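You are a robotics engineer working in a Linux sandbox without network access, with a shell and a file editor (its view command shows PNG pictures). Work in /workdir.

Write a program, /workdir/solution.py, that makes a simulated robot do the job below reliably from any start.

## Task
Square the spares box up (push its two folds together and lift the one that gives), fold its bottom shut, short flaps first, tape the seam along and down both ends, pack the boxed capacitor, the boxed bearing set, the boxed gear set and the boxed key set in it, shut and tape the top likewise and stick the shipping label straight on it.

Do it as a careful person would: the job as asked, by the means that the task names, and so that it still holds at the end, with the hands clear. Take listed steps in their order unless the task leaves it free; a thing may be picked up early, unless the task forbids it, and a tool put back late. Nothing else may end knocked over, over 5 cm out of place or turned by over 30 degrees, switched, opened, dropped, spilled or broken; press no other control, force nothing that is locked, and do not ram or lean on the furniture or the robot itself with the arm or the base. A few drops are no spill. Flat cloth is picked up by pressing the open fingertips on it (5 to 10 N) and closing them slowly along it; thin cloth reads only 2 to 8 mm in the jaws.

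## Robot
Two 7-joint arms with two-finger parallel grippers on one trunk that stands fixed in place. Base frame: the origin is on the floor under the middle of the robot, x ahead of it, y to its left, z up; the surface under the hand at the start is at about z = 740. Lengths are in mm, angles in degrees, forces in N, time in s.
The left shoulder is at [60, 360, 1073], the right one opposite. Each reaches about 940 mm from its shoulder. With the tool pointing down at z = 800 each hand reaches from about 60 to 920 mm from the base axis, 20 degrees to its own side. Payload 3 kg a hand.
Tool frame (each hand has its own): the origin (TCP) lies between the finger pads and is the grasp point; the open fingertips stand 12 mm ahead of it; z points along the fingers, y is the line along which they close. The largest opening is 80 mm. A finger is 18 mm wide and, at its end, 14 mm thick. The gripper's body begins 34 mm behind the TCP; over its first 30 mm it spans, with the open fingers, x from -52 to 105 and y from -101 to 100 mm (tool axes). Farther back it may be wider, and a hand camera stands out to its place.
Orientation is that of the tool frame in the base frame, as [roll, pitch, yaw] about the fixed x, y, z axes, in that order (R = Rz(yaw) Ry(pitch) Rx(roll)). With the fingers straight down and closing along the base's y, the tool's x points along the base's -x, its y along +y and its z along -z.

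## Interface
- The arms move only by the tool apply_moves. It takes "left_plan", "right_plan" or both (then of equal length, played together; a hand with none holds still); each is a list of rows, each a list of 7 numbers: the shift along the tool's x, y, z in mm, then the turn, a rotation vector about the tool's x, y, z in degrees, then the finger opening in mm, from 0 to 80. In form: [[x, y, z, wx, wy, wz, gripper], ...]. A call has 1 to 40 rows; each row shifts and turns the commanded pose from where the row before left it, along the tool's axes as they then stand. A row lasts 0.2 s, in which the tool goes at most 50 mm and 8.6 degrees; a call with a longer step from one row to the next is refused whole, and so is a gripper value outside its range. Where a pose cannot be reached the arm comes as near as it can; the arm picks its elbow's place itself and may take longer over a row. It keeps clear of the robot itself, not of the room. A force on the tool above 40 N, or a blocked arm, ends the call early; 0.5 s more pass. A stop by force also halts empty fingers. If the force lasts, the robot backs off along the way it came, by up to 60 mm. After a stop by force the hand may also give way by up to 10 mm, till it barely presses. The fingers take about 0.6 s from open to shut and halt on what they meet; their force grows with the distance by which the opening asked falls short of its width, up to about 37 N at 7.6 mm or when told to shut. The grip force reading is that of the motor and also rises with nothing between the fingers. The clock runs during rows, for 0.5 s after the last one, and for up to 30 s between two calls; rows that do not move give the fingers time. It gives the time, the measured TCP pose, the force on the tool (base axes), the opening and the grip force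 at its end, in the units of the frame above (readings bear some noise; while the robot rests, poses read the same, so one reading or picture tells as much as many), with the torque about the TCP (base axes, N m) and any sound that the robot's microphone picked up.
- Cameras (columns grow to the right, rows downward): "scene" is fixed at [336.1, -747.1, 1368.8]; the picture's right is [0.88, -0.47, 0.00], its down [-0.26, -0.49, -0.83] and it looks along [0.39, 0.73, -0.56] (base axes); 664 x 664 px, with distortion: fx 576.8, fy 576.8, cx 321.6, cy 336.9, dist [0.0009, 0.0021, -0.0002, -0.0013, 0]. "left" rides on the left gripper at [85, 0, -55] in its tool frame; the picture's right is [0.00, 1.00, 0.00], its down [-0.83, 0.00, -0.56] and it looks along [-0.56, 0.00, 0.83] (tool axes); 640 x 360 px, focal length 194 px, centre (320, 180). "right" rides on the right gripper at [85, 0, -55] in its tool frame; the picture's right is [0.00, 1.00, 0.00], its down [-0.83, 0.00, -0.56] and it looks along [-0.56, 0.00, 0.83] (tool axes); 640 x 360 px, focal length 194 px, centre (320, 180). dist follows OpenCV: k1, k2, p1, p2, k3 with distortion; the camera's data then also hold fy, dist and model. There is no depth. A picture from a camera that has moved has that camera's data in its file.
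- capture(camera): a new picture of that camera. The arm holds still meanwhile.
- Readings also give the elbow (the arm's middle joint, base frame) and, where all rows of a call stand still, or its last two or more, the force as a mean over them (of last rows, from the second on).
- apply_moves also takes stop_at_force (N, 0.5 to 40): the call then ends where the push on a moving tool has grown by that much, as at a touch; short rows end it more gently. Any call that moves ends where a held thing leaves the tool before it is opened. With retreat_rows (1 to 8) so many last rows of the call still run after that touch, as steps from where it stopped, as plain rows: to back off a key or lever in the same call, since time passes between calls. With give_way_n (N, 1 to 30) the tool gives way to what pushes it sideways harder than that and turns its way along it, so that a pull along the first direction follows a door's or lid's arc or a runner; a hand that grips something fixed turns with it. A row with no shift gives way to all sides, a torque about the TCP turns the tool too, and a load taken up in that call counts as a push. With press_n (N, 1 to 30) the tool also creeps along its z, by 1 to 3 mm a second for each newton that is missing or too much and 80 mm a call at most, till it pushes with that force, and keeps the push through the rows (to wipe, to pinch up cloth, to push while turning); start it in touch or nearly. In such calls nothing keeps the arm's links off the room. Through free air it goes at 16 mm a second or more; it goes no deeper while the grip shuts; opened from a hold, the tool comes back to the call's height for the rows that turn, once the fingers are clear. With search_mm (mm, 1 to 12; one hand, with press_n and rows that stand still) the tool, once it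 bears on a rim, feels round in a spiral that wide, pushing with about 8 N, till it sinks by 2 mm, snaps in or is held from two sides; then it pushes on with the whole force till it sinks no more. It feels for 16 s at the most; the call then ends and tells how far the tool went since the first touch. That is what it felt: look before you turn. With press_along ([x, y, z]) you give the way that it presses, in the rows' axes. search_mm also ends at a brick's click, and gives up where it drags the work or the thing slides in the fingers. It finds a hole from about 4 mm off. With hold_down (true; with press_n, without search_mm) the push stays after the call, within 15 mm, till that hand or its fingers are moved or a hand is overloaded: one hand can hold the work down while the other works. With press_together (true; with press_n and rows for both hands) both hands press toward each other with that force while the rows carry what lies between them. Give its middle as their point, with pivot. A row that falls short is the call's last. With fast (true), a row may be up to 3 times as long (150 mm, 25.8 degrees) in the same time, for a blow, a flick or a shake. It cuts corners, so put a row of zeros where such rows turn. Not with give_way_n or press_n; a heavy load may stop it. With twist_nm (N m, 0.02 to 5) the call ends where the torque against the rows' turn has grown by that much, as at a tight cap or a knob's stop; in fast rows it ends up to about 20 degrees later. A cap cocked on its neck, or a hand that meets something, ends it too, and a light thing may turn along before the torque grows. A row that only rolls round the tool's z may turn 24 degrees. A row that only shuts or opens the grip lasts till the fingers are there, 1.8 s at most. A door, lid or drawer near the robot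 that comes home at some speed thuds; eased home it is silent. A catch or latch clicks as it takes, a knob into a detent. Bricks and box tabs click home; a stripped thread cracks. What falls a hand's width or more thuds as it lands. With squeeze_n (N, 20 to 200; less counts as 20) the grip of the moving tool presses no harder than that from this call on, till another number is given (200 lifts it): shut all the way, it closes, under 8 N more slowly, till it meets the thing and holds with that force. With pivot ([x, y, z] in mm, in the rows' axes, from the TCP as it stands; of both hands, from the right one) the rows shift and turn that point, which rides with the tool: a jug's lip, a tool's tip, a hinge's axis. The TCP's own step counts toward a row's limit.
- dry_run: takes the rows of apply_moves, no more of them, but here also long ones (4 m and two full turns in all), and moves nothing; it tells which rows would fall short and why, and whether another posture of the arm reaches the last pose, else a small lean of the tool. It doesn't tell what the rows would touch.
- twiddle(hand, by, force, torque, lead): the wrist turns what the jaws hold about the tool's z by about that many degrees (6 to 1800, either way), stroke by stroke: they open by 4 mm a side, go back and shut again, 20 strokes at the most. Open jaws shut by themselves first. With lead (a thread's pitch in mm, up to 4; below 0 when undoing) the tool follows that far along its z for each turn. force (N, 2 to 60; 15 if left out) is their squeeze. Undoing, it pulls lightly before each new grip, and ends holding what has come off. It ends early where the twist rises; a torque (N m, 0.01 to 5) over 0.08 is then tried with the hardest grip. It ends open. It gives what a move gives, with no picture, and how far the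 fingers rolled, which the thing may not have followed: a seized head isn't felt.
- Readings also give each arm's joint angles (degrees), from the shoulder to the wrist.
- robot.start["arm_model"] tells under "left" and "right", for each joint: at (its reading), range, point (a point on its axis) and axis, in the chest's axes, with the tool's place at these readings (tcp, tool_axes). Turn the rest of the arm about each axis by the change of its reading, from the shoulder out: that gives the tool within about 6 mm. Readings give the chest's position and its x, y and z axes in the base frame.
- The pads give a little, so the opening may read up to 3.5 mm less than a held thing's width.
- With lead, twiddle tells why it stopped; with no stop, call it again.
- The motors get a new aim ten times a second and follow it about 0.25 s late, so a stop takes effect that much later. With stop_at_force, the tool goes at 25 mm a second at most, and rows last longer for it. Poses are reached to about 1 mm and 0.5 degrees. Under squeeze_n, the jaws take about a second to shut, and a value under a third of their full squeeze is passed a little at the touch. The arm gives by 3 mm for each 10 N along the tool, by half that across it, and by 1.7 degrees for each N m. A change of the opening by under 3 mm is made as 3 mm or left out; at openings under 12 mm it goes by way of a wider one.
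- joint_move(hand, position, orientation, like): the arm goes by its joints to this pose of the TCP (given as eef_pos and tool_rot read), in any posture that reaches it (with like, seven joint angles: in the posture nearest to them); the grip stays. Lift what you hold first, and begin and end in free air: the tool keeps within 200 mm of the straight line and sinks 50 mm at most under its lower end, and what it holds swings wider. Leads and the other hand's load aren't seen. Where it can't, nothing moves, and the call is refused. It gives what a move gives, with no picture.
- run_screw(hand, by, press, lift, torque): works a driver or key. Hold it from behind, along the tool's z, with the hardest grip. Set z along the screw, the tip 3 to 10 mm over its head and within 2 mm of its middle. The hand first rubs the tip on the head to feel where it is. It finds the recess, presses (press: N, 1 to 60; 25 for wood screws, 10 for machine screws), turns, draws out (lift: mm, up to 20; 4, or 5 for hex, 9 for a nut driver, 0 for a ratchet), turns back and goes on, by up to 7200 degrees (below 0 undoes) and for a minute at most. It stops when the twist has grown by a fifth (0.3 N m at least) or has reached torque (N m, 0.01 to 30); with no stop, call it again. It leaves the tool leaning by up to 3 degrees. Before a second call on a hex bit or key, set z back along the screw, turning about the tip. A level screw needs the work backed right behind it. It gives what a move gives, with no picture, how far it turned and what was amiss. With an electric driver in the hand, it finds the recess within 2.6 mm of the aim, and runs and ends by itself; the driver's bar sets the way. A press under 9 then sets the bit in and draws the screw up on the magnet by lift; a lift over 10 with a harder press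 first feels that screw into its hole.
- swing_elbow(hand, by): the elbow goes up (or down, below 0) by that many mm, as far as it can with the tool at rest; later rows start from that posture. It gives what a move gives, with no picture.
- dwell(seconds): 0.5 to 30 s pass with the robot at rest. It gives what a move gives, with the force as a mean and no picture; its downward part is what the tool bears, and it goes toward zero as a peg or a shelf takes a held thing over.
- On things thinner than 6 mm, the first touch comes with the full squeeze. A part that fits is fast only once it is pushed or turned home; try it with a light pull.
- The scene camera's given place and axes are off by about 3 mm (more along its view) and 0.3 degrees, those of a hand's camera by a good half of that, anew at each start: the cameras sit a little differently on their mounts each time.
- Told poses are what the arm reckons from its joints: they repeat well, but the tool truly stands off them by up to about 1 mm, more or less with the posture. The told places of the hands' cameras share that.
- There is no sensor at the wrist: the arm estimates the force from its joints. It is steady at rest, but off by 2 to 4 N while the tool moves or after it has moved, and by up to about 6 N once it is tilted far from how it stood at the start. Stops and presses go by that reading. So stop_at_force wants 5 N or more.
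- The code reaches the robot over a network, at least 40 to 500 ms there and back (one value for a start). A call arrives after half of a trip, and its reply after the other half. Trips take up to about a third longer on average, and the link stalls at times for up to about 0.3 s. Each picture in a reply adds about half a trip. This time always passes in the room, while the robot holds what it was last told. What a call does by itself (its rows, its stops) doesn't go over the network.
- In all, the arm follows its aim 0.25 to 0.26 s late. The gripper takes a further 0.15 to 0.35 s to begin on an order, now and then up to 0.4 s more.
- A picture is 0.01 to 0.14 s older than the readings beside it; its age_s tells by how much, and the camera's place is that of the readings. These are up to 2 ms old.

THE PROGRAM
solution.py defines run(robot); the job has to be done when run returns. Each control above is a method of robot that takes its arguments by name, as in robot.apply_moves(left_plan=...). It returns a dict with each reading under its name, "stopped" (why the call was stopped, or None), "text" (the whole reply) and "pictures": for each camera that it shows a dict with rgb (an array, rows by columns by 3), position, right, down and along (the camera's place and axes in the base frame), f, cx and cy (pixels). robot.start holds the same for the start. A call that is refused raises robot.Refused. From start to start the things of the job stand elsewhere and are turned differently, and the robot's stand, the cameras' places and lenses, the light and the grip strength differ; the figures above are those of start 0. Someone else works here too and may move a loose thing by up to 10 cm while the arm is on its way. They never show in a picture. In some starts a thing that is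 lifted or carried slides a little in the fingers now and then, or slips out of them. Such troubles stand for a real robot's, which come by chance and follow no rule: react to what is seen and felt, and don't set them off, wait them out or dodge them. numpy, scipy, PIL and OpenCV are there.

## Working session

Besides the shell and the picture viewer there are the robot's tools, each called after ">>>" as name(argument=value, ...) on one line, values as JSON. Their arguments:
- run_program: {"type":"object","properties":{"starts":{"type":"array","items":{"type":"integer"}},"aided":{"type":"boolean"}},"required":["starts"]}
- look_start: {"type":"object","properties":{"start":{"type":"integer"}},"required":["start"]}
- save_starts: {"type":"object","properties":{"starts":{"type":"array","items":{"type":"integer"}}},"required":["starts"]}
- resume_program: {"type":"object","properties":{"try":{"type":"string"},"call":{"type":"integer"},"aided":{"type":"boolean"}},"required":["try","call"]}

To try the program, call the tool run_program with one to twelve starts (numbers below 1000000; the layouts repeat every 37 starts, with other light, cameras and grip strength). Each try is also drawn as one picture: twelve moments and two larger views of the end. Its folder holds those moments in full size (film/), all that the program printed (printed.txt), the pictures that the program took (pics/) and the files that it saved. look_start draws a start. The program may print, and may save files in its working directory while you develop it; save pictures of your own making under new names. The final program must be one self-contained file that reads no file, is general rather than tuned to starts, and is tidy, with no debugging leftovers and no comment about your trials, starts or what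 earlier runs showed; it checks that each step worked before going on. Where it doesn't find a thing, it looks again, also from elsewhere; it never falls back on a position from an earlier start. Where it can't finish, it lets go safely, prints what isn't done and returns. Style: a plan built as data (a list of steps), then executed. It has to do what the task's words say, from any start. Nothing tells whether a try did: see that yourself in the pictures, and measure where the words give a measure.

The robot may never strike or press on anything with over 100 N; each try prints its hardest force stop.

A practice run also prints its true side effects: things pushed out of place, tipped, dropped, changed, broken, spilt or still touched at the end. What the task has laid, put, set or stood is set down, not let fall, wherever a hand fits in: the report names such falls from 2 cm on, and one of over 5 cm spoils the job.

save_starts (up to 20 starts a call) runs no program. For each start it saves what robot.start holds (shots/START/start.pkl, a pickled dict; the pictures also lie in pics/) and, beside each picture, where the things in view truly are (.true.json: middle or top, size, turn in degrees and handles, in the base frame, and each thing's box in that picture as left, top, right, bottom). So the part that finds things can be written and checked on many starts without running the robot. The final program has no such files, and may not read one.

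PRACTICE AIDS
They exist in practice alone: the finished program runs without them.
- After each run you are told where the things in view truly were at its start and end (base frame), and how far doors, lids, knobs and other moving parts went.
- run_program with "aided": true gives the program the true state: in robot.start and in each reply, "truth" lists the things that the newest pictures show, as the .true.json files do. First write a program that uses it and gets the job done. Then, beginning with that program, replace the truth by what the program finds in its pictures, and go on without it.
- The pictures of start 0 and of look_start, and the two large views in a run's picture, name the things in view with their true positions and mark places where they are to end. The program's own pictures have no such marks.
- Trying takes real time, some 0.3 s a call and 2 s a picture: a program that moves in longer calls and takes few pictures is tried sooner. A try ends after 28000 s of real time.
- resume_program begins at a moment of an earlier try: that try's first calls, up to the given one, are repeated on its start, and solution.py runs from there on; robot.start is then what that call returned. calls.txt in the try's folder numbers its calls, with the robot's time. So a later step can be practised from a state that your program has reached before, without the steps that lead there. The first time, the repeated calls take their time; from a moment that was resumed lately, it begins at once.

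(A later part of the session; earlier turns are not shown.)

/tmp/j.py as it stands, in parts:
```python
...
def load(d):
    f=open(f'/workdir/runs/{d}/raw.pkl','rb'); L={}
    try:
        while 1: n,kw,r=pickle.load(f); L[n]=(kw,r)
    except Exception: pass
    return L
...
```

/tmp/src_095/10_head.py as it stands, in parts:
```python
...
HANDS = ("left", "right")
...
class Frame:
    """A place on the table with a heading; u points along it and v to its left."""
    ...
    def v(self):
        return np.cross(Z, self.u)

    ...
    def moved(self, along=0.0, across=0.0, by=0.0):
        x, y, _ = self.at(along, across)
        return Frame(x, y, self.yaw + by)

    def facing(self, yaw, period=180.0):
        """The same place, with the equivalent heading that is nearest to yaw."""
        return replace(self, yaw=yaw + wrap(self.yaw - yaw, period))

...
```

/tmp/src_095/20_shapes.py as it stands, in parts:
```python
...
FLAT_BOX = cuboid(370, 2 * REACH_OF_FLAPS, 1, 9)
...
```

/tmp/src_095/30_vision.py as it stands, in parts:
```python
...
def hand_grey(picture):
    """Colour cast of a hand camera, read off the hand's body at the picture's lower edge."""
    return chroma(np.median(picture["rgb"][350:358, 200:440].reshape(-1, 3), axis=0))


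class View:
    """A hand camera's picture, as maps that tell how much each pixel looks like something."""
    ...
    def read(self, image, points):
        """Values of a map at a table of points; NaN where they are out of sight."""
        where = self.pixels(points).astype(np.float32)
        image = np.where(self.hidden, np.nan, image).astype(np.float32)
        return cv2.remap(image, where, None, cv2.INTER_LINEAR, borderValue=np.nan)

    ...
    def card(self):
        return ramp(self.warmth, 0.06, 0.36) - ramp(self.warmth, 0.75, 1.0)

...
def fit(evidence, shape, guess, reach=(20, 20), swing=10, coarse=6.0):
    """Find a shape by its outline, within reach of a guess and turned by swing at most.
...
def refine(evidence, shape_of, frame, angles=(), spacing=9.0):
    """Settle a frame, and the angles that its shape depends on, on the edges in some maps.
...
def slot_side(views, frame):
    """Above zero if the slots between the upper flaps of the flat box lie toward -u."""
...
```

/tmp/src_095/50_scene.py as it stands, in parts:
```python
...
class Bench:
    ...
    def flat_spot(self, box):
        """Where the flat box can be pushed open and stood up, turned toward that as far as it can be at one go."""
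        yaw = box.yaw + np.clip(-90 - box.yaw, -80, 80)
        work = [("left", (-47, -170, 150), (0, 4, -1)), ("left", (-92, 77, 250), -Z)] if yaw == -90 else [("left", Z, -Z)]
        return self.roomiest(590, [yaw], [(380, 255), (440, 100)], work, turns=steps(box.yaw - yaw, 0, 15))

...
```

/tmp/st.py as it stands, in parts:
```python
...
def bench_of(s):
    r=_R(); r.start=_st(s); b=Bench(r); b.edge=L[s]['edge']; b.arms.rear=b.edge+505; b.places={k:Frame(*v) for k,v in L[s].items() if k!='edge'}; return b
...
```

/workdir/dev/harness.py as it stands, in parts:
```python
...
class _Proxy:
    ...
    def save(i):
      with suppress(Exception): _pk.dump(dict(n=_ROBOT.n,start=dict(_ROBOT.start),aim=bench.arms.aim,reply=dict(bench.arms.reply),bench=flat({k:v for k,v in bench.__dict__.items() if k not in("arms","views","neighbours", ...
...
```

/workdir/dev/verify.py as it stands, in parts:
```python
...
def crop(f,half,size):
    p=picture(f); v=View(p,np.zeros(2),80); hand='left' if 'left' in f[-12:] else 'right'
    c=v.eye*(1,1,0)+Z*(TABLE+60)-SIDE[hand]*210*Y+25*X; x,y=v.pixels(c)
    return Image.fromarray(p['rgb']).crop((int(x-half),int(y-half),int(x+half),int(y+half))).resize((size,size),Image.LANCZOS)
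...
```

View /workdir/v/verify096.png

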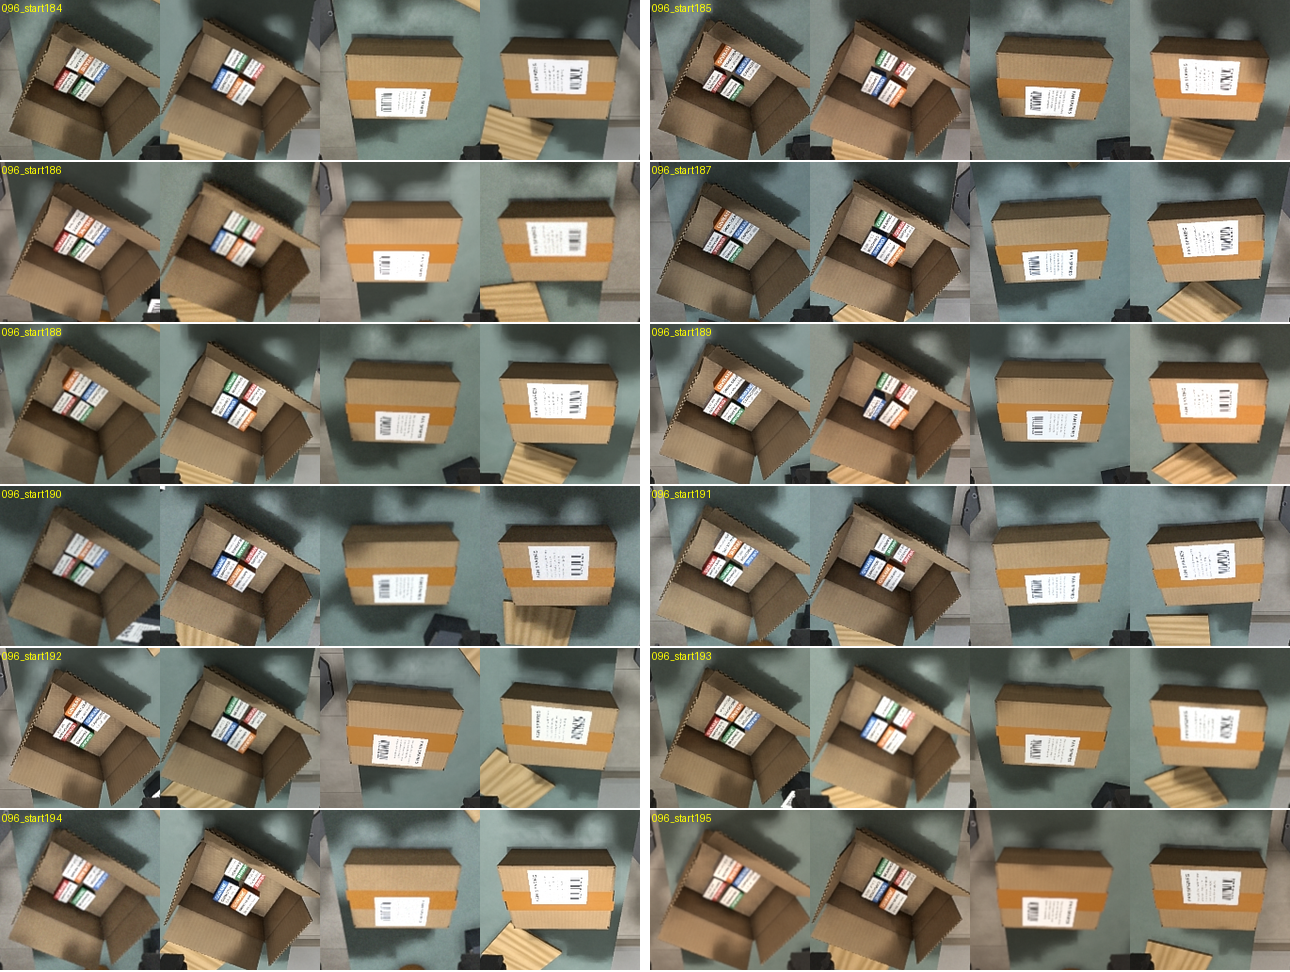

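```bash
cd /workdir && ls runs/096_start194 runs/096_start194/pics | head -30; cat > /tmp/endsheet.py <<'E'
import sys,glob,json,numpy as np
from PIL import Image,ImageDraw
rows=[]
for d in sorted(glob.glob(f'/workdir/runs/{sys.argv[1]}_*')):
    F=[f for f in sorted(glob.glob(d+'/pics/*.png'),key=lambda f:int(f.split('/')[-1].split('_')[0])) if 'scene' not in f]
    J=[json.load(open(f[:-4]+'.json')) for f in F]
    S=[]
    for i in range(2,len(F)-1):
        a,b=J[i],J[i+1]
        if 'left' in F[i][-12:] and 'right' in F[i+1][-12:] and a['along'][0]>.5 and b['along'][0]<-.5: S+=[F[i],F[i+1]]
    print(d[-8:],[s.split('/')[-1] for s in S])
    t=Image.new('RGB',(4*160,150),'white')
    for k,f in enumerate(S[-4:] if len(S)<=4 else S[:2]+S[-2:]):
        t.paste(Image.open(f).crop((224,40,416,220)).resize((160,150),Image.LANCZOS),(160*k,0))
    ImageDraw.Draw(t).text((2,2),d[-3:],fill='yellow'); rows.append(t)
out=Image.new('RGB',(1290,152*((len(rows)+1)//2)),'white')
for k,t in enumerate(rows): out.paste(t,(650*(k%2),152*(k//2)))
out.save('/workdir/v/ends096.png')
E
python3 /tmp/endsheet.py 096
```

```text
runs/096_start194:
calls.txt
film
film.png
pics
printed.txt
solution.py

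runs/096_start194/pics:
000_left.json
000_left.png
000_right.json
000_right.png
000_scene.json
000_scene.png
004_left.json
004_left.png
006_right.json
006_right.png
009_left.json
009_left.png
010_right.json
010_right.png
019_left.json
019_left.png
020_right.json
020_right.png
036_left.json
036_left.png
037_right.json
start184 ['190_left.png', '194_right.png', '458_left.png', '461_right.png']
start185 ['202_left.png', '205_right.png', '484_left.png', '489_right.png']
start186 ['195_left.png', '198_right.png', '692_left.png', '695_right.png']
start187 ['201_left.png', '204_right.png', '462_left.png', '465_right.png']
start188 ['279_left.png', '282_right.png', '565_left.png', '568_right.png']
start189 ['201_left.png', '204_right.png', '548_left.png', '551_right.png']
start190 ['192_left.png', '195_right.png', '450_left.png', '453_right.png']
start191 ['200_left.png', '204_right.png', '462_left.png', '465_right.png']
start192 ['196_left.png', '199_right.png', '514_left.png', '518_right.png']
start193 ['211_left.png', '215_right.png', '466_left.png', '469_right.png']
start194 ['203_left.png', '206_right.png', '466_left.png', '469_right.png']
start195 ['192_left.png', '196_right.png', '454_left.png', '458_right.png']
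```

View /workdir/v/ends096.png

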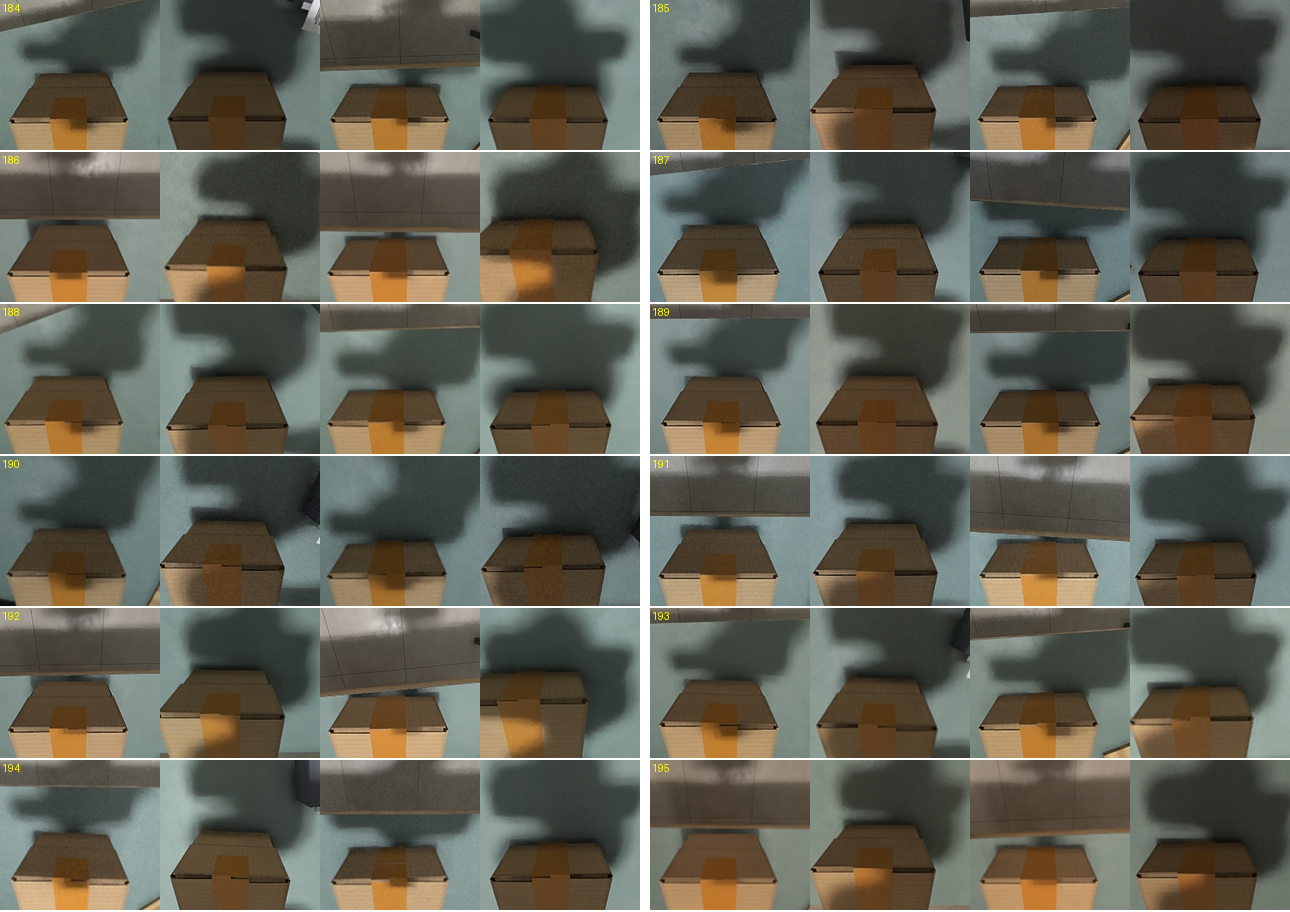

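View /workdir/runs/096_start194/film.png

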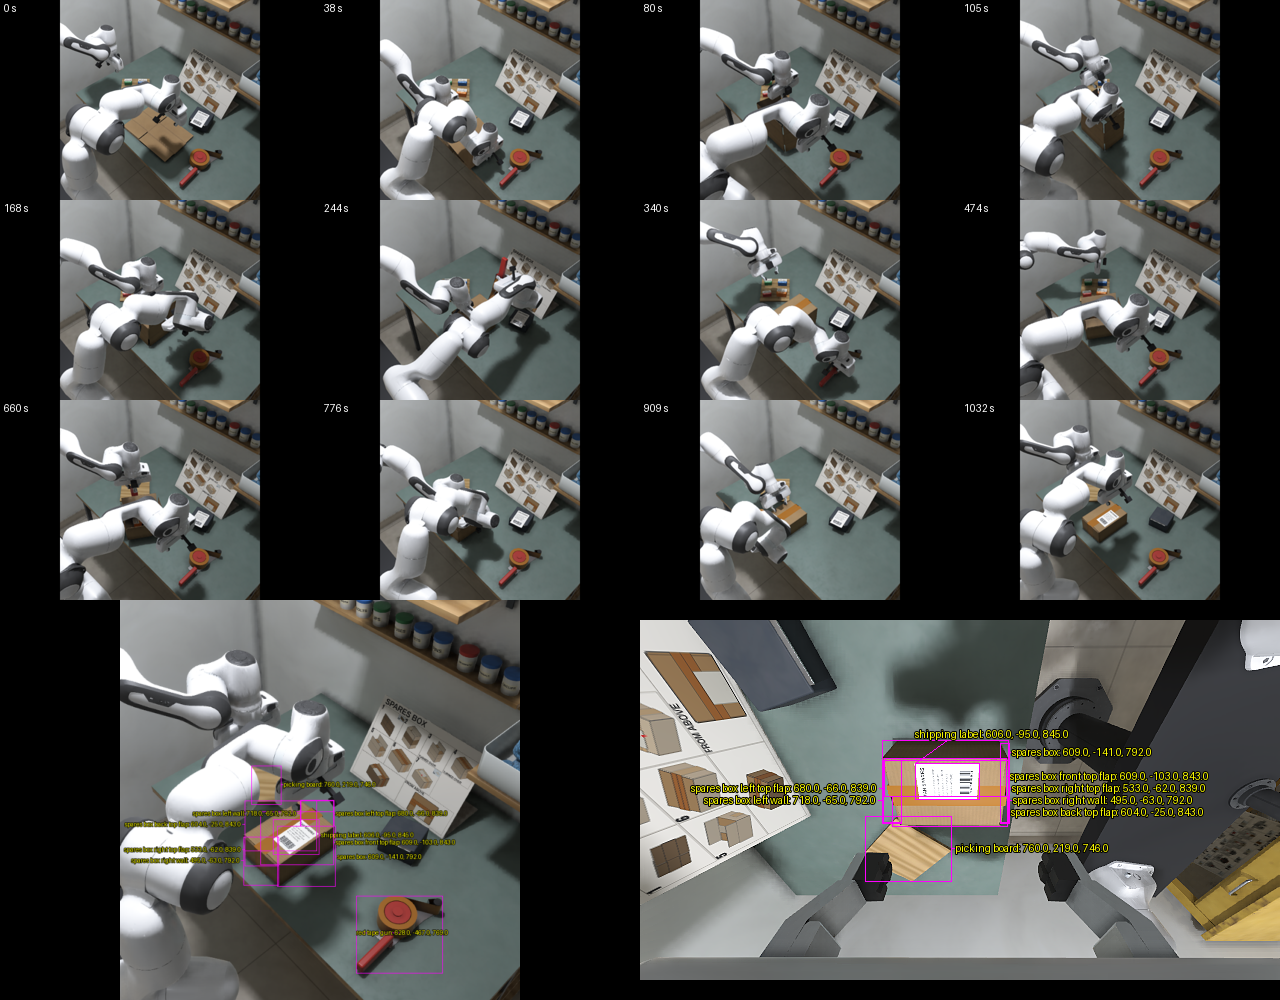

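```bash
cd /workdir && cat runs/096_start194/printed.txt; sed -n 168,200p runs/096_start194/calls.txt; echo; sed -n 165,186p runs/096_start195/calls.txt; ls runs/096_start194/pics | grep png | tr '\n' ' '; ls runs/096_start194/film
```

```text
tape the bottom: the right hand stopped (stopped in row 7 (right hand): the force on the tool passed its limit at 40 N (the readings are from after the stop); the commanded pose is now the measured one)
The box is packed, taped and labelled.
168 365.5 s capture
169 369.0 s apply_moves
170 372.5 s apply_moves
171 372.7 s capture
172 376.3 s apply_moves
173 379.7 s apply_moves
174 379.9 s capture
175 380.1 s capture
176 384.5 s apply_moves
177 384.7 s capture
178 384.9 s capture
179 389.8 s apply_moves
180 394.4 s joint_move
181 397.9 s apply_moves
182 399.7 s apply_moves
183 401.6 s apply_moves
184 408.4 s apply_moves
185 410.5 s apply_moves
186 413.1 s apply_moves
187 414.7 s apply_moves
188 418.2 s joint_move
189 422.1 s joint_move
190 423.6 s apply_moves
191 423.8 s capture
192 424.0 s capture
193 427.8 s joint_move
194 431.6 s apply_moves
195 434.3 s apply_moves
196 436.3 s apply_moves
197 437.2 s apply_moves
198 441.8 s apply_moves
199 447.7 s apply_moves
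200 449.7 s apply_moves

165 379.1 s apply_moves
166 381.2 s apply_moves
167 383.9 s apply_moves
168 384.7 s apply_moves
169 388.4 s joint_move
170 392.1 s joint_move
171 393.5 s apply_moves
172 393.7 s capture
173 393.9 s capture
174 397.6 s joint_move
175 401.6 s apply_moves
176 404.2 s apply_moves
177 406.3 s apply_moves
178 407.1 s apply_moves
179 411.6 s apply_moves
180 417.5 s apply_moves
181 419.5 s apply_moves
182 421.2 s apply_moves
183 422.2 s apply_moves
184 425.5 s apply_moves
185 425.7 s capture
186 425.9 s capture
000_left.png 000_right.png 000_scene.png 004_left.png 006_right.png 009_left.png 010_right.png 019_left.png 020_right.png 036_left.png 037_right.png 051_left.png 052_right.png 064_left.png 065_right.png 077_left.png 078_right.png 089_left.png 090_right.png 103_left.png 104_right.png 116_left.png 117_right.png 124_right.png 129_right.png 132_right.png 199_left.png 200_right.png 203_left.png 206_right.png 210_left.png 211_right.png 213_left.png 214_right.png 229_left.png 230_right.png 245_left.png 246_right.png 249_left.png 252_left.png 258_right.png 270_left.png 271_right.png 274_left.png 277_left.png 283_right.png 294_left.png 295_right.png 298_left.png 300_left.png 307_right.png 319_left.png 320_right.png 323_left.png 325_left.png 331_right.png 343_left.png 344_right.png 354_left.png 355_right.png 365_left.png 366_right.png 375_left.png 376_right.png 386_left.png 387_right.png 397_left.png 398_right.png 405_right.png 409_right.png 412_right.png 462_left.png 463_right.png 466_left.png 469_right.png 475_right.png 485_right.png 487_left.png 506_left.png 507_right.png 00_0s.png
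01_38s.png
02_80s.png
03_105s.png
04_168s.png
05_244s.png
06_340s.png
07_474s.png
08_660s.png
09_776s.png
10_909s.png
11_1032s.png
```

```bash
cd /workdir && sed -n 140,168p runs/096_start194/calls.txt; echo; sed -n 135,156p runs/096_start195/calls.txt; cp solution.py /tmp/solution_096.py; grep -n "def \|^[A-Z_]* *=" src/10_head.py | sed -n 1,80p
```

```text
140 314.3 s apply_moves
141 315.8 s apply_moves
142 317.5 s apply_moves
143 318.9 s apply_moves
144 320.6 s apply_moves
145 322.0 s apply_moves
146 323.6 s apply_moves
147 324.9 s apply_moves
148 326.6 s apply_moves
149 328.0 s apply_moves
150 330.2 s apply_moves
151 333.4 s apply_moves
152 337.3 s apply_moves
153 339.6 s apply_moves
154 340.9 s apply_moves
155 341.9 s apply_moves
156 343.9 s apply_moves
157 345.4 s apply_moves
158 347.5 s apply_moves
159 349.7 s apply_moves
160 351.7 s apply_moves
161 352.9 s apply_moves
162 354.7 s apply_moves
163 358.0 s apply_moves
164 358.2 s capture
165 358.4 s capture
166 361.7 s apply_moves
167 365.3 s apply_moves
168 365.5 s capture

135 307.7 s apply_moves
136 309.2 s apply_moves
137 310.8 s apply_moves
138 312.5 s apply_moves
139 314.1 s apply_moves
140 315.6 s apply_moves
141 316.9 s apply_moves
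142 318.9 s apply_moves
143 320.2 s apply_moves
144 322.4 s apply_moves
145 326.5 s apply_moves
146 331.2 s apply_moves
147 334.0 s apply_moves
148 336.8 s apply_moves
149 338.6 s apply_moves
150 340.1 s apply_moves
151 343.8 s apply_moves
152 343.9 s capture
153 344.2 s capture
154 347.8 s apply_moves
155 350.9 s joint_move
156 352.5 s apply_moves
18:HANDS = ("left", "right")
19:SIDE = {"left": 1, "right": -1}
20:TABLE = 740.0
21:TIP = 12.0                      # the fingertips stand this far ahead of the TCP
22:CLEAR = 320.0                   # at this height above the table a hand passes over everything
24:SHOULDER = {hand: np.array([60.0, 360.0 * SIDE[hand], 1073.0]) for hand in HANDS}
25:PARK = {"left": np.array([470.0, 340.0, 1100.0]), "right": np.array([470.0, -440.0, 1100.0])}
26:LOOKOUTS = ((470, -50), (600, -130), (600, 100), (400, 0))
27:SHELF = np.array([(505, -900, 335), (800, -250, 520)])      # room kept for the low shelf, from the table's front edge
30:HAND = np.array([(0, -42, 0, 12), (0, 42, 0, 12), (0, -82, -54, 22), (0, 82, -54, 22), (0, -82, -88, 22), (0, 82, -88, 22),
32:FOREARM = 55.0
33:CAMERA_ELEVATION = 33.0         # seen from the TCP, the hand's camera stands this far above the tool's x
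38:LID = 52.5                      # outer face of shut flaps
39:REACH_OF_FLAPS = LONG_HINGE + FLAP
47:LABEL_ACROSS = -32.0            # the label goes on the front flap, as the leaflet shows
48:BOARD_SIZE = (200.0, 220.0, 12.0)
49:PACKING_YAW = -30.0
52:COLOUR = {
69:PARTS = (
91:def sin(degrees):
95:def cos(degrees):
99:def unit(vector):
103:def wrap(degrees, period=360.0):
107:def ramp(value, low, high):
111:def best(findings):
116:def turn(axis, degrees):
120:def steps(start, end, size):
125:def tool(fingers, camera):
132:def leaning(toward, degrees):
137:def tips_at(point, fingers, camera, opening=None):
143:def shifted(waypoint, by=0.0, opening=None):
147:def backed(waypoint, by, opening=None):
152:def raised(waypoint, height):
157:def parked(hand):
169:    def u(self):
173:    def v(self):
176:    def at(self, along=0.0, across=0.0, up=0.0):
179:    def place(self, points):
182:    def local(self, points):
185:    def moved(self, along=0.0, across=0.0, by=0.0):
189:    def facing(self, yaw, period=180.0):
193:    def toward(self, other, share):
197:    def holds(self, points, length, width):
201:    def distance(self, other):
```

View /workdir/runs/096_start194/film/06_340s.png

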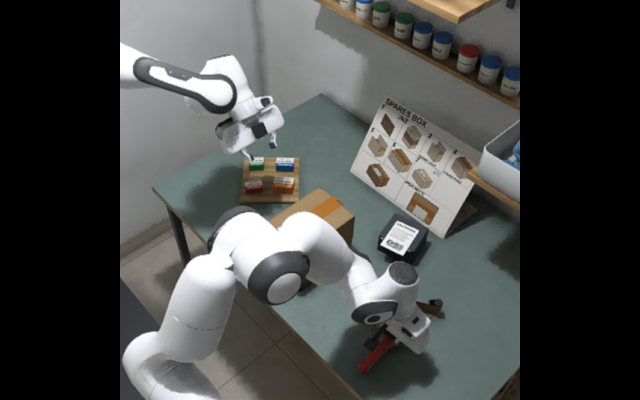

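```bash
cd /workdir && cat > solution.py <<'E'
def run(robot):
    s=robot.start
    print(s.get("text"))
    for c in ("scene","right"):
        robot.capture(camera=c)
    print(s.get("truth"))
E
```

```text
(no output)
```

>>> resume_program(try="096_start194", call=153)

```text
start 194: the program ran to its end; ended at 340 s after 2 calls; force stops 1, the hardest at 40 N; side effects: order gun is still touched; picture: runs/097_start194/film.png
truly, at the start (base frame, mm): spares box middle [630.0, -75.0, 742.0], turned -87.0 degrees; boxed capacitor middle [834.0, 227.0, 767.0], turned 135.0 degrees; spares box inside top [585.0, -78.0, 818.0], turned -87.0 degrees; boxed bearing set middle [761.0, 298.0, 766.0], turned 141.0 degrees; boxed gear set middle [762.0, 150.0, 769.0], turned 131.0 degrees; boxed key set middle [683.0, 214.0, 765.0], turned 147.0 degrees; shipping label middle [853.0, -293.0, 815.0], turned -75.0 degrees; spares box back wall middle [638.0, -225.0, 751.0], turned to 178.0 degrees (shut 90.0, open 0.0); spares box back bottom flap middle [549.0, -230.0, 751.0], turned to 0.0 degrees (shut 90.0, open 0.0); spares box right wall middle [640.0, -260.0, 744.0], turned to 2.0 degrees (shut 90.0, open 0.0); spares box right bottom flap middle [555.0, -265.0, 744.0], turned to -0.0 degrees (shut 90.0, open 0.0); picking board middle [760.0, 219.0, 746.0], turned 138.0 degrees; spares box back top flap middle [727.0, -220.0, 751.0], turned to 0.0 degrees (shut 90.0, open 0.0); spares box right top flap middle [725.0, -256.0, 744.0], turned to -0.0 degrees (shut 90.0, open 0.0); red tape gun middle [628.0, -474.0, 769.0], turned 3.0 degrees; spares box front bottom flap middle [541.0, -80.0, 742.0], turned to 0.0 degrees (shut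 90.0, open 0.0)
truly, at the end (base frame, mm): spares box middle [634.0, -197.0, 866.0], turned 0.0 degrees; boxed capacitor middle [834.0, 227.0, 767.0], turned 135.0 degrees; boxed bearing set middle [761.0, 298.0, 766.0], turned 141.0 degrees; boxed gear set middle [762.0, 150.0, 769.0], turned 131.0 degrees; boxed key set middle [683.0, 214.0, 765.0], turned 147.0 degrees; shipping label middle [853.0, -293.0, 815.0], turned -75.0 degrees; red tape gun middle [627.0, -472.0, 769.0], turned 4.0 degrees; spares box back bottom flap middle [640.0, -82.0, 917.0], turned to 90.3 degrees (shut 90.0, open 0.0); spares box back wall middle [640.0, -44.0, 866.0], turned to 92.3 degrees (shut 90.0, open 0.0); spares box right bottom flap middle [711.0, -119.0, 913.0], turned to 90.0 degrees (shut 90.0, open 0.0); spares box left bottom flap middle [563.0, -122.0, 913.0], turned to 90.0 degrees (shut 90.0, open 0.0); spares box front bottom flap middle [634.0, -159.0, 917.0], turned to 90.2 degrees (shut 90.0, open 0.0); spares box left wall middle [525.0, -121.0, 866.0], turned to 87.7 degrees (shut 90.0, open 0.0); spares box front top flap middle [634.0, -197.0, 778.0], turned to 1.3 degrees (shut 90.0, open 0.0); spares box right wall middle [749.0, -120.0, 866.0], turned to 87.7 degrees (shut 90.0, open 0.0); spares box back top flap middle [640.0, -45.0, 778.0], turned to 1.5 degrees (shut 90.0, open 0.0)
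truly, parts that move: spares box back wall turns from 90 (shut) to 0 (open) degrees: 178 at the start, 46.1 to 178 on the way, 92.3 at the end; spares box back bottom flap turns from 90 (shut) to 0 (open) degrees: 0 at the start, -8.7 to 90.3 on the way, 90.3 at the end; spares box right wall turns from 90 (shut) to 0 (open) degrees: 2 at the start, 2 to 133.9 on the way, 87.7 at the end; spares box right bottom flap turns from 90 (shut) to 0 (open) degrees: -0 at the start, -1.8 to 114.5 on the way, 90 at the end; spares box back top flap turns from 90 (shut) to 0 (open) degrees: 0 at the start, 0 to 6 on the way, 1.5 at the end; spares box right top flap turns from 90 (shut) to 0 (open) degrees: -0 at the start, -0 to -0 on the way, 0 at the end; spares box front bottom flap turns from 90 (shut) to 0 (open) degrees: 0 at the start, -0.9 to 90.3 on the way, 90.2 at the end; spares box left wall turns from 90 (shut) to 0 (open) degrees: 2 at the start, 2 to 133.9 on the way, 87.7 at the end
time: 339.6
left_eef_pos: [635.6, 85.4, 1048.0]
left_tool_rot: [179.9, 33.3, 89.8]
left_ft_force: [0.8, -0.6, -3.3]
left_wrist_torque: [-0.16, 0.12, -0.15]
left_width: 69.9
left_gripper_force: 0.1
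left_joint angles: [-20.2, 16.0, 42.4, 111.6, 27.9, 47.9, -87.6]
left_elbow: [216.0, 358.1, 1359.9]
right_eef_pos: [598.7, -490.8, 798.6]
right_tool_rot: [-179.7, 0.5, -177.0]
right_ft_force: [-1.7, 1.4, 3.2]
right_wrist_torque: [-0.41, -0.04, -0.04]
right_width: 21.9
right_gripper_force: 0.1
right_joint angles: [3.2, 29.3, -15.5, 125.4, 16.5, 26.6, -28.1]
right_elbow: [285.0, -368.8, 1310.0]
right joints allow a turn about the tool's z of: [170.0, -230.0]
chest position: [-0.1, -0.2, 1073.0]
chest axes: [[1.0, 0.0, 0.0001], [0.0, 1.0, 0.0], [-0.0001, 0.0, 1.0]]
stops so far: 1, the hardest at 40 N
stopped in row 7 (right hand): the force on the tool passed its limit at 40 N (the readings are from after the stop); the commanded pose is now the measured one
None
```

```bash
cd /workdir && cp /tmp/solution_096.py solution.py && md5sum solution.py && ls -d runs/097*; ls runs/097*/pics; cat runs/097*/printed.txt | head -40
```

```text
cbffd395ceb5364a0f218875ba46c820  solution.py
runs/097_start194
189_scene.json
189_scene.png
190_right.json
190_right.png
time: 339.6
left_eef_pos: [635.6, 85.4, 1048.0]
left_tool_rot: [179.9, 33.3, 89.8]
left_ft_force: [0.8, -0.6, -3.3]
left_wrist_torque: [-0.16, 0.12, -0.15]
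left_width: 69.9
left_gripper_force: 0.1
left_joint angles: [-20.2, 16.0, 42.4, 111.6, 27.9, 47.9, -87.6]
left_elbow: [216.0, 358.1, 1359.9]
right_eef_pos: [598.7, -490.8, 798.6]
right_tool_rot: [-179.7, 0.5, -177.0]
right_ft_force: [-1.7, 1.4, 3.2]
right_wrist_torque: [-0.41, -0.04, -0.04]
right_width: 21.9
right_gripper_force: 0.1
right_joint angles: [3.2, 29.3, -15.5, 125.4, 16.5, 26.6, -28.1]
right_elbow: [285.0, -368.8, 1310.0]
right joints allow a turn about the tool's z of: [170.0, -230.0]
chest position: [-0.1, -0.2, 1073.0]
chest axes: [[1.0, 0.0, 0.0001], [0.0, 1.0, 0.0], [-0.0001, 0.0, 1.0]]
stops so far: 1, the hardest at 40 N
stopped in row 7 (right hand): the force on the tool passed its limit at 40 N (the readings are from after the stop); the commanded pose is now the measured one
None
```

View /workdir/runs/097_start194/pics/190_right.png

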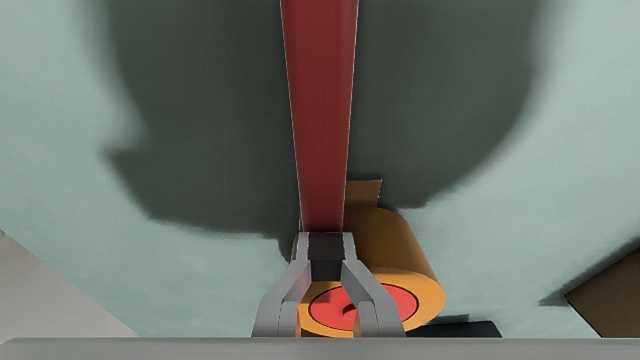

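View /workdir/runs/097_start194/pics/189_scene.png

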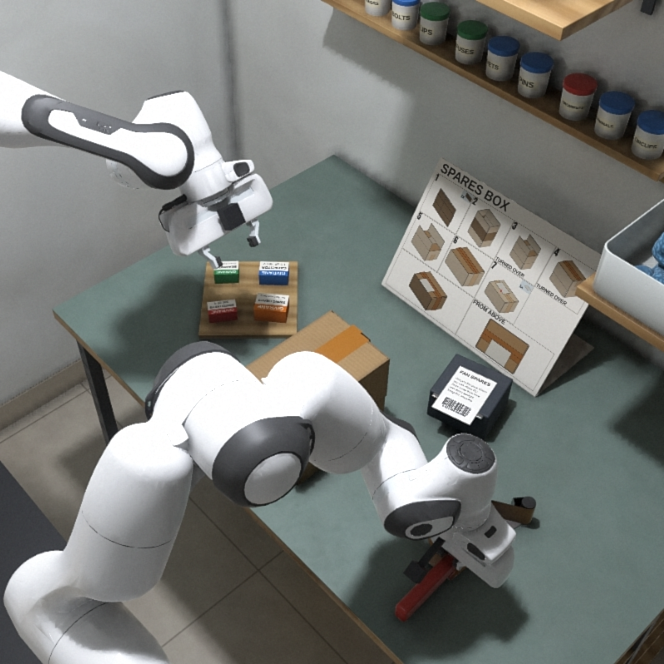

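```bash
cd /workdir && cat dev/vw.py; ls runs/096_start188/pics | grep png | head -40 | tr '\n' ' '; echo; ls runs/096_start186/pics | grep png | tr '\n' ' '; grep -n "HANDLE_WIDTH\|GUN_GRIP\|GUN_MID" src/10_head.py
```

```text
"""view(run, call) -> View, using the sources"""
import sys,glob,json,pickle; sys.path.insert(0,'/workdir/dev')
import numpy as np
from PIL import Image
from layout import raw,start,truth
from pic import path
exec(''.join(open(f).read() for f in sorted(glob.glob(__import__('os').environ.get('SRC','/workdir/src')+'/*.py'))))
def picture(f):
    j=json.load(open(f[:-4]+'.json')); j['rgb']=np.array(Image.open(f).convert('RGB')); return j
_R={}
def view(run,n):
    f=path(run,n); hand='left' if 'left' in f.split('/')[-1] else 'right'
    if run not in _R: _R[run]=raw(run),pickle.load(open(sorted(glob.glob(f'/workdir/runs/{run}/state_*.pkl'))[0],'rb'))['start']
    R,S=_R[run]; w=R[max(k for k in R if k<=n)][1][hand+'_width']
    return View(picture(f),hand_grey(S['pictures'][hand]),w)
def state(run,i):
    st=pickle.load(open(f'/workdir/runs/{run}/state_{i}.pkl','rb'))
    def back(v): return Load(*v[1:]) if isinstance(v,tuple) and v[:1]==('Load',) else globals()[v[0]](*v[1:]) if isinstance(v,tuple) and v[:1] in(('Frame',),('Form',),('Stance',)) else {k:back(x) for k,x in v.items()} if isinstance(v,dict) else v
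    class R: start=st['start']
    b=Bench(R); b.__dict__.update(back(st['bench'])); b.arms.aim=st['aim']; b.arms.reply=st['reply']; return b
000_left.png 000_right.png 000_scene.png 002_left.png 003_right.png 006_left.png 007_right.png 017_left.png 019_right.png 028_left.png 029_right.png 038_left.png 040_right.png 049_left.png 050_right.png 062_left.png 063_right.png 075_left.png 076_right.png 094_left.png 095_right.png 097_left.png 098_right.png 107_left.png 108_right.png 116_left.png 117_right.png 131_left.png 133_right.png 146_left.png 147_right.png 158_left.png 159_right.png 170_left.png 171_right.png 182_left.png 183_right.png 195_left.png 196_right.png 208_left.png 
000_left.png 000_right.png 000_scene.png 002_left.png 003_right.png 006_left.png 007_right.png 019_left.png 020_right.png 036_left.png 038_right.png 053_left.png 054_right.png 066_left.png 067_right.png 079_left.png 080_right.png 091_left.png 092_right.png 106_left.png 107_right.png 119_left.png 120_right.png 127_right.png 131_right.png 135_right.png 190_left.png 191_right.png 195_left.png 198_right.png 212_left.png 213_right.png 226_left.png 227_right.png 230_left.png 232_left.png 240_right.png 252_left.png 253_right.png 257_left.png 259_left.png 265_right.png 277_left.png 278_right.png 282_left.png 284_left.png 290_right.png 302_left.png 303_right.png 306_left.png 308_left.png 315_right.png 327_left.png 328_right.png 337_left.png 338_right.png 348_left.png 349_right.png 359_left.png 360_right.png 369_left.png 370_right.png 381_left.png 382_right.png 388_right.png 393_right.png 404_left.png 405_right.png 408_left.png 410_left.png 411_right.png 413_left.png 415_right.png 425_left.png 426_right.png 429_left.png 430_right.png 442_left.png 443_right.png 445_left.png 446_right.png 457_left.png 458_right.png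 460_left.png 461_right.png 473_left.png 474_right.png 476_left.png 477_right.png 488_left.png 489_right.png 492_left.png 493_right.png 503_left.png 504_right.png 506_left.png 507_right.png 518_left.png 519_right.png 522_left.png 523_right.png 537_left.png 538_right.png 542_left.png 544_left.png 545_right.png 547_left.png 548_right.png 556_left.png 557_right.png 559_left.png 560_right.png 577_left.png 578_right.png 580_left.png 581_right.png 599_left.png 600_right.png 602_left.png 603_right.png 616_left.png 617_right.png 619_left.png 620_right.png 623_left.png 624_right.png 631_right.png 635_right.png 638_right.png 688_left.png 689_right.png 692_left.png 695_right.png 700_right.png 710_right.png 713_right.png 723_right.png 725_left.png 745_left.png 746_right.png 42:GUN_GRIP, GUN_ROLLER, GUN_HUB = (-30.0, -18.0), (142.0, -52.0), (36.0, 9.0)
43:GUN_MID, ROLLER = 30.0, 12.5
44:HANDLE_WIDTH, HANDLE_HEIGHT = 22.0, 34.0
```

View /workdir/runs/096_start186/film.png

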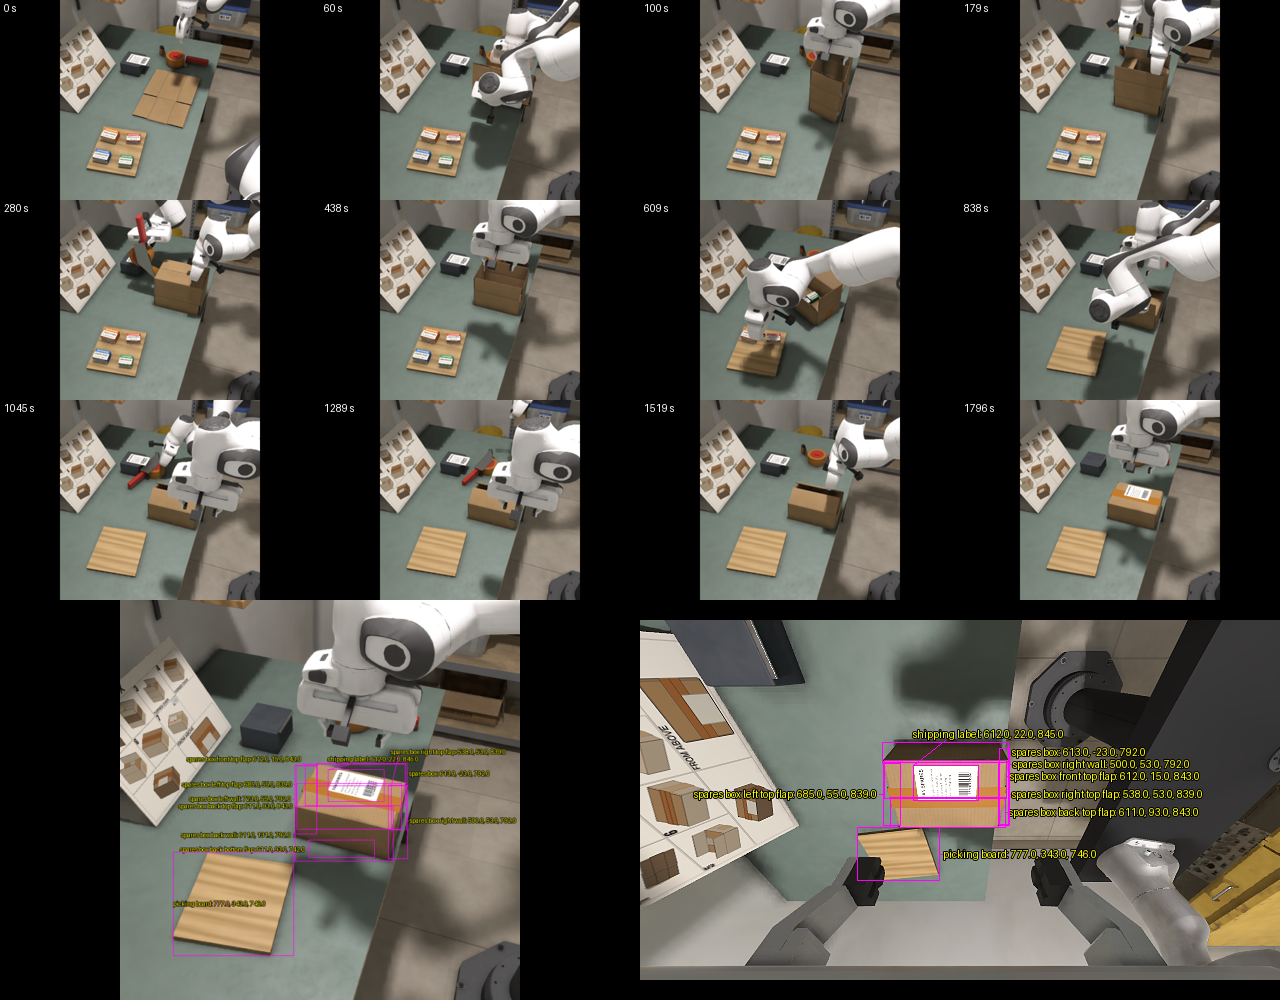

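```bash
cd /workdir && cat > /tmp/f188.py <<'E'
exec(open('/tmp/st.py').read().split('for s in sorted')[0])
import json,glob
from PIL import Image
def picture(f):
    j=json.load(open(f[:-4]+'.json')); j['rgb']=np.array(Image.open(f).convert('RGB')); return j
d='/workdir/runs/096_start188/pics/'
grey={h:hand_grey(picture(d+f'000_{h}.png')) for h in HANDS}
b=bench_of(3); guess=Frame(630,-60,-76); tiles=[]
for l,r in ((6,7),(17,19),(28,29),(38,40),(49,50),(62,63),(75,76),(94,95),(97,98),(107,108),(116,117)):
    views=[View(picture(d+f'{n:03d}_{h}.png'),grey[h],80) for n,h in((l,'left'),(r,'right'))]
    ev=[(v,v.card()) for v in views]
    box,q=fit(ev,FLAT_BOX,guess,(130,130),90,14); box=refine(ev,lambda:FLAT_BOX,box)[0]
    s=slot_side(views,box); box=box.moved(by=180*(s<0)).facing(-90,360); guess=box
    print(l,np.round(astuple(box)),round(q,2),round(float(s),3),'goal',np.round(astuple(b.flat_spot(box))))
    tiles.append(Image.open(d+f'{l:03d}_left.png').resize((320,180)))
out=Image.new('RGB',(1280,540))
for k,t in enumerate(tiles): out.paste(t,(320*(k%4),180*(k//4)))
out.save('/workdir/v/f188.png')
E
cd dev && python3 /tmp/f188.py; grep -n "def slot_side" -A22 ../src/30_vision.py
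```

```text
6 [647. -94. -76.] 0.86 37.307 goal [560. -90. -90.]
17 [563. -91. -90.] 0.84 40.892 goal [ 545. -135.  -90.]
28 [ 547. -134.  -90.] 0.84 42.205 goal [ 545. -135.  -90.]
38 [560. -91. -90.] 0.84 41.377 goal [ 545. -135.  -90.]
49 [ 546. -134.  -90.] 0.85 41.671 goal [ 545. -135.  -90.]
62 [561. -91. -90.] 0.85 42.127 goal [ 545. -135.  -90.]
75 [ 547. -135.  -90.] 0.84 39.831 goal [ 545. -135.  -90.]
94 [561. -90. -90.] 0.85 33.576 goal [ 545. -135.  -90.]
97 [560. -90. -90.] 0.84 40.897 goal [ 545. -135.  -90.]
107 [ 546. -135.  -90.] 0.85 42.548 goal [ 545. -135.  -90.]
116 [560. -90. -90.] 0.84 39.912 goal [ 545. -135.  -90.]
204:def slot_side(views, frame):
205-    """Above zero if the slots between the upper flaps of the flat box lie toward -u."""
206-    across = np.r_[-118:-60:4, 62:120:4]
207-    depth = np.zeros(2)
208-    for view in views:
209-        for i, side in enumerate((-1, 1)):
210-            grid = np.array([[frame.at(side * along, b, 9) for b in across] for along in range(23, 48)])
211-            light = view.read(view.light, grid)
212-            dips = np.median(light, axis=0) - light.min(axis=0)
213-            depth[i] += np.nansum(dips)
214-    return depth[0] - depth[1]
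215-
216-
217-def blobs(view, image, height, least):
218-    """Places and areas (mm²) of the patches of a map, largest first, at a height above the table."""
219-    mask = ((image > 0.6) & ~view.hidden).astype(np.uint8)
220-    _, _, stats, centres = cv2.connectedComponentsWithStats(mask)
221-    found = []
222-    for pixels, point in zip(stats[1:, cv2.CC_STAT_AREA], view.points(centres[1:], height)):
223-        area = pixels * ((point - view.eye) @ view.axes[2] / view.focal) ** 2
224-        if area > least and pixels > 8:
225-            found.append((area, point))
226-    return [point for _, point in sorted(found, key=lambda blob: -blob[0])]
```

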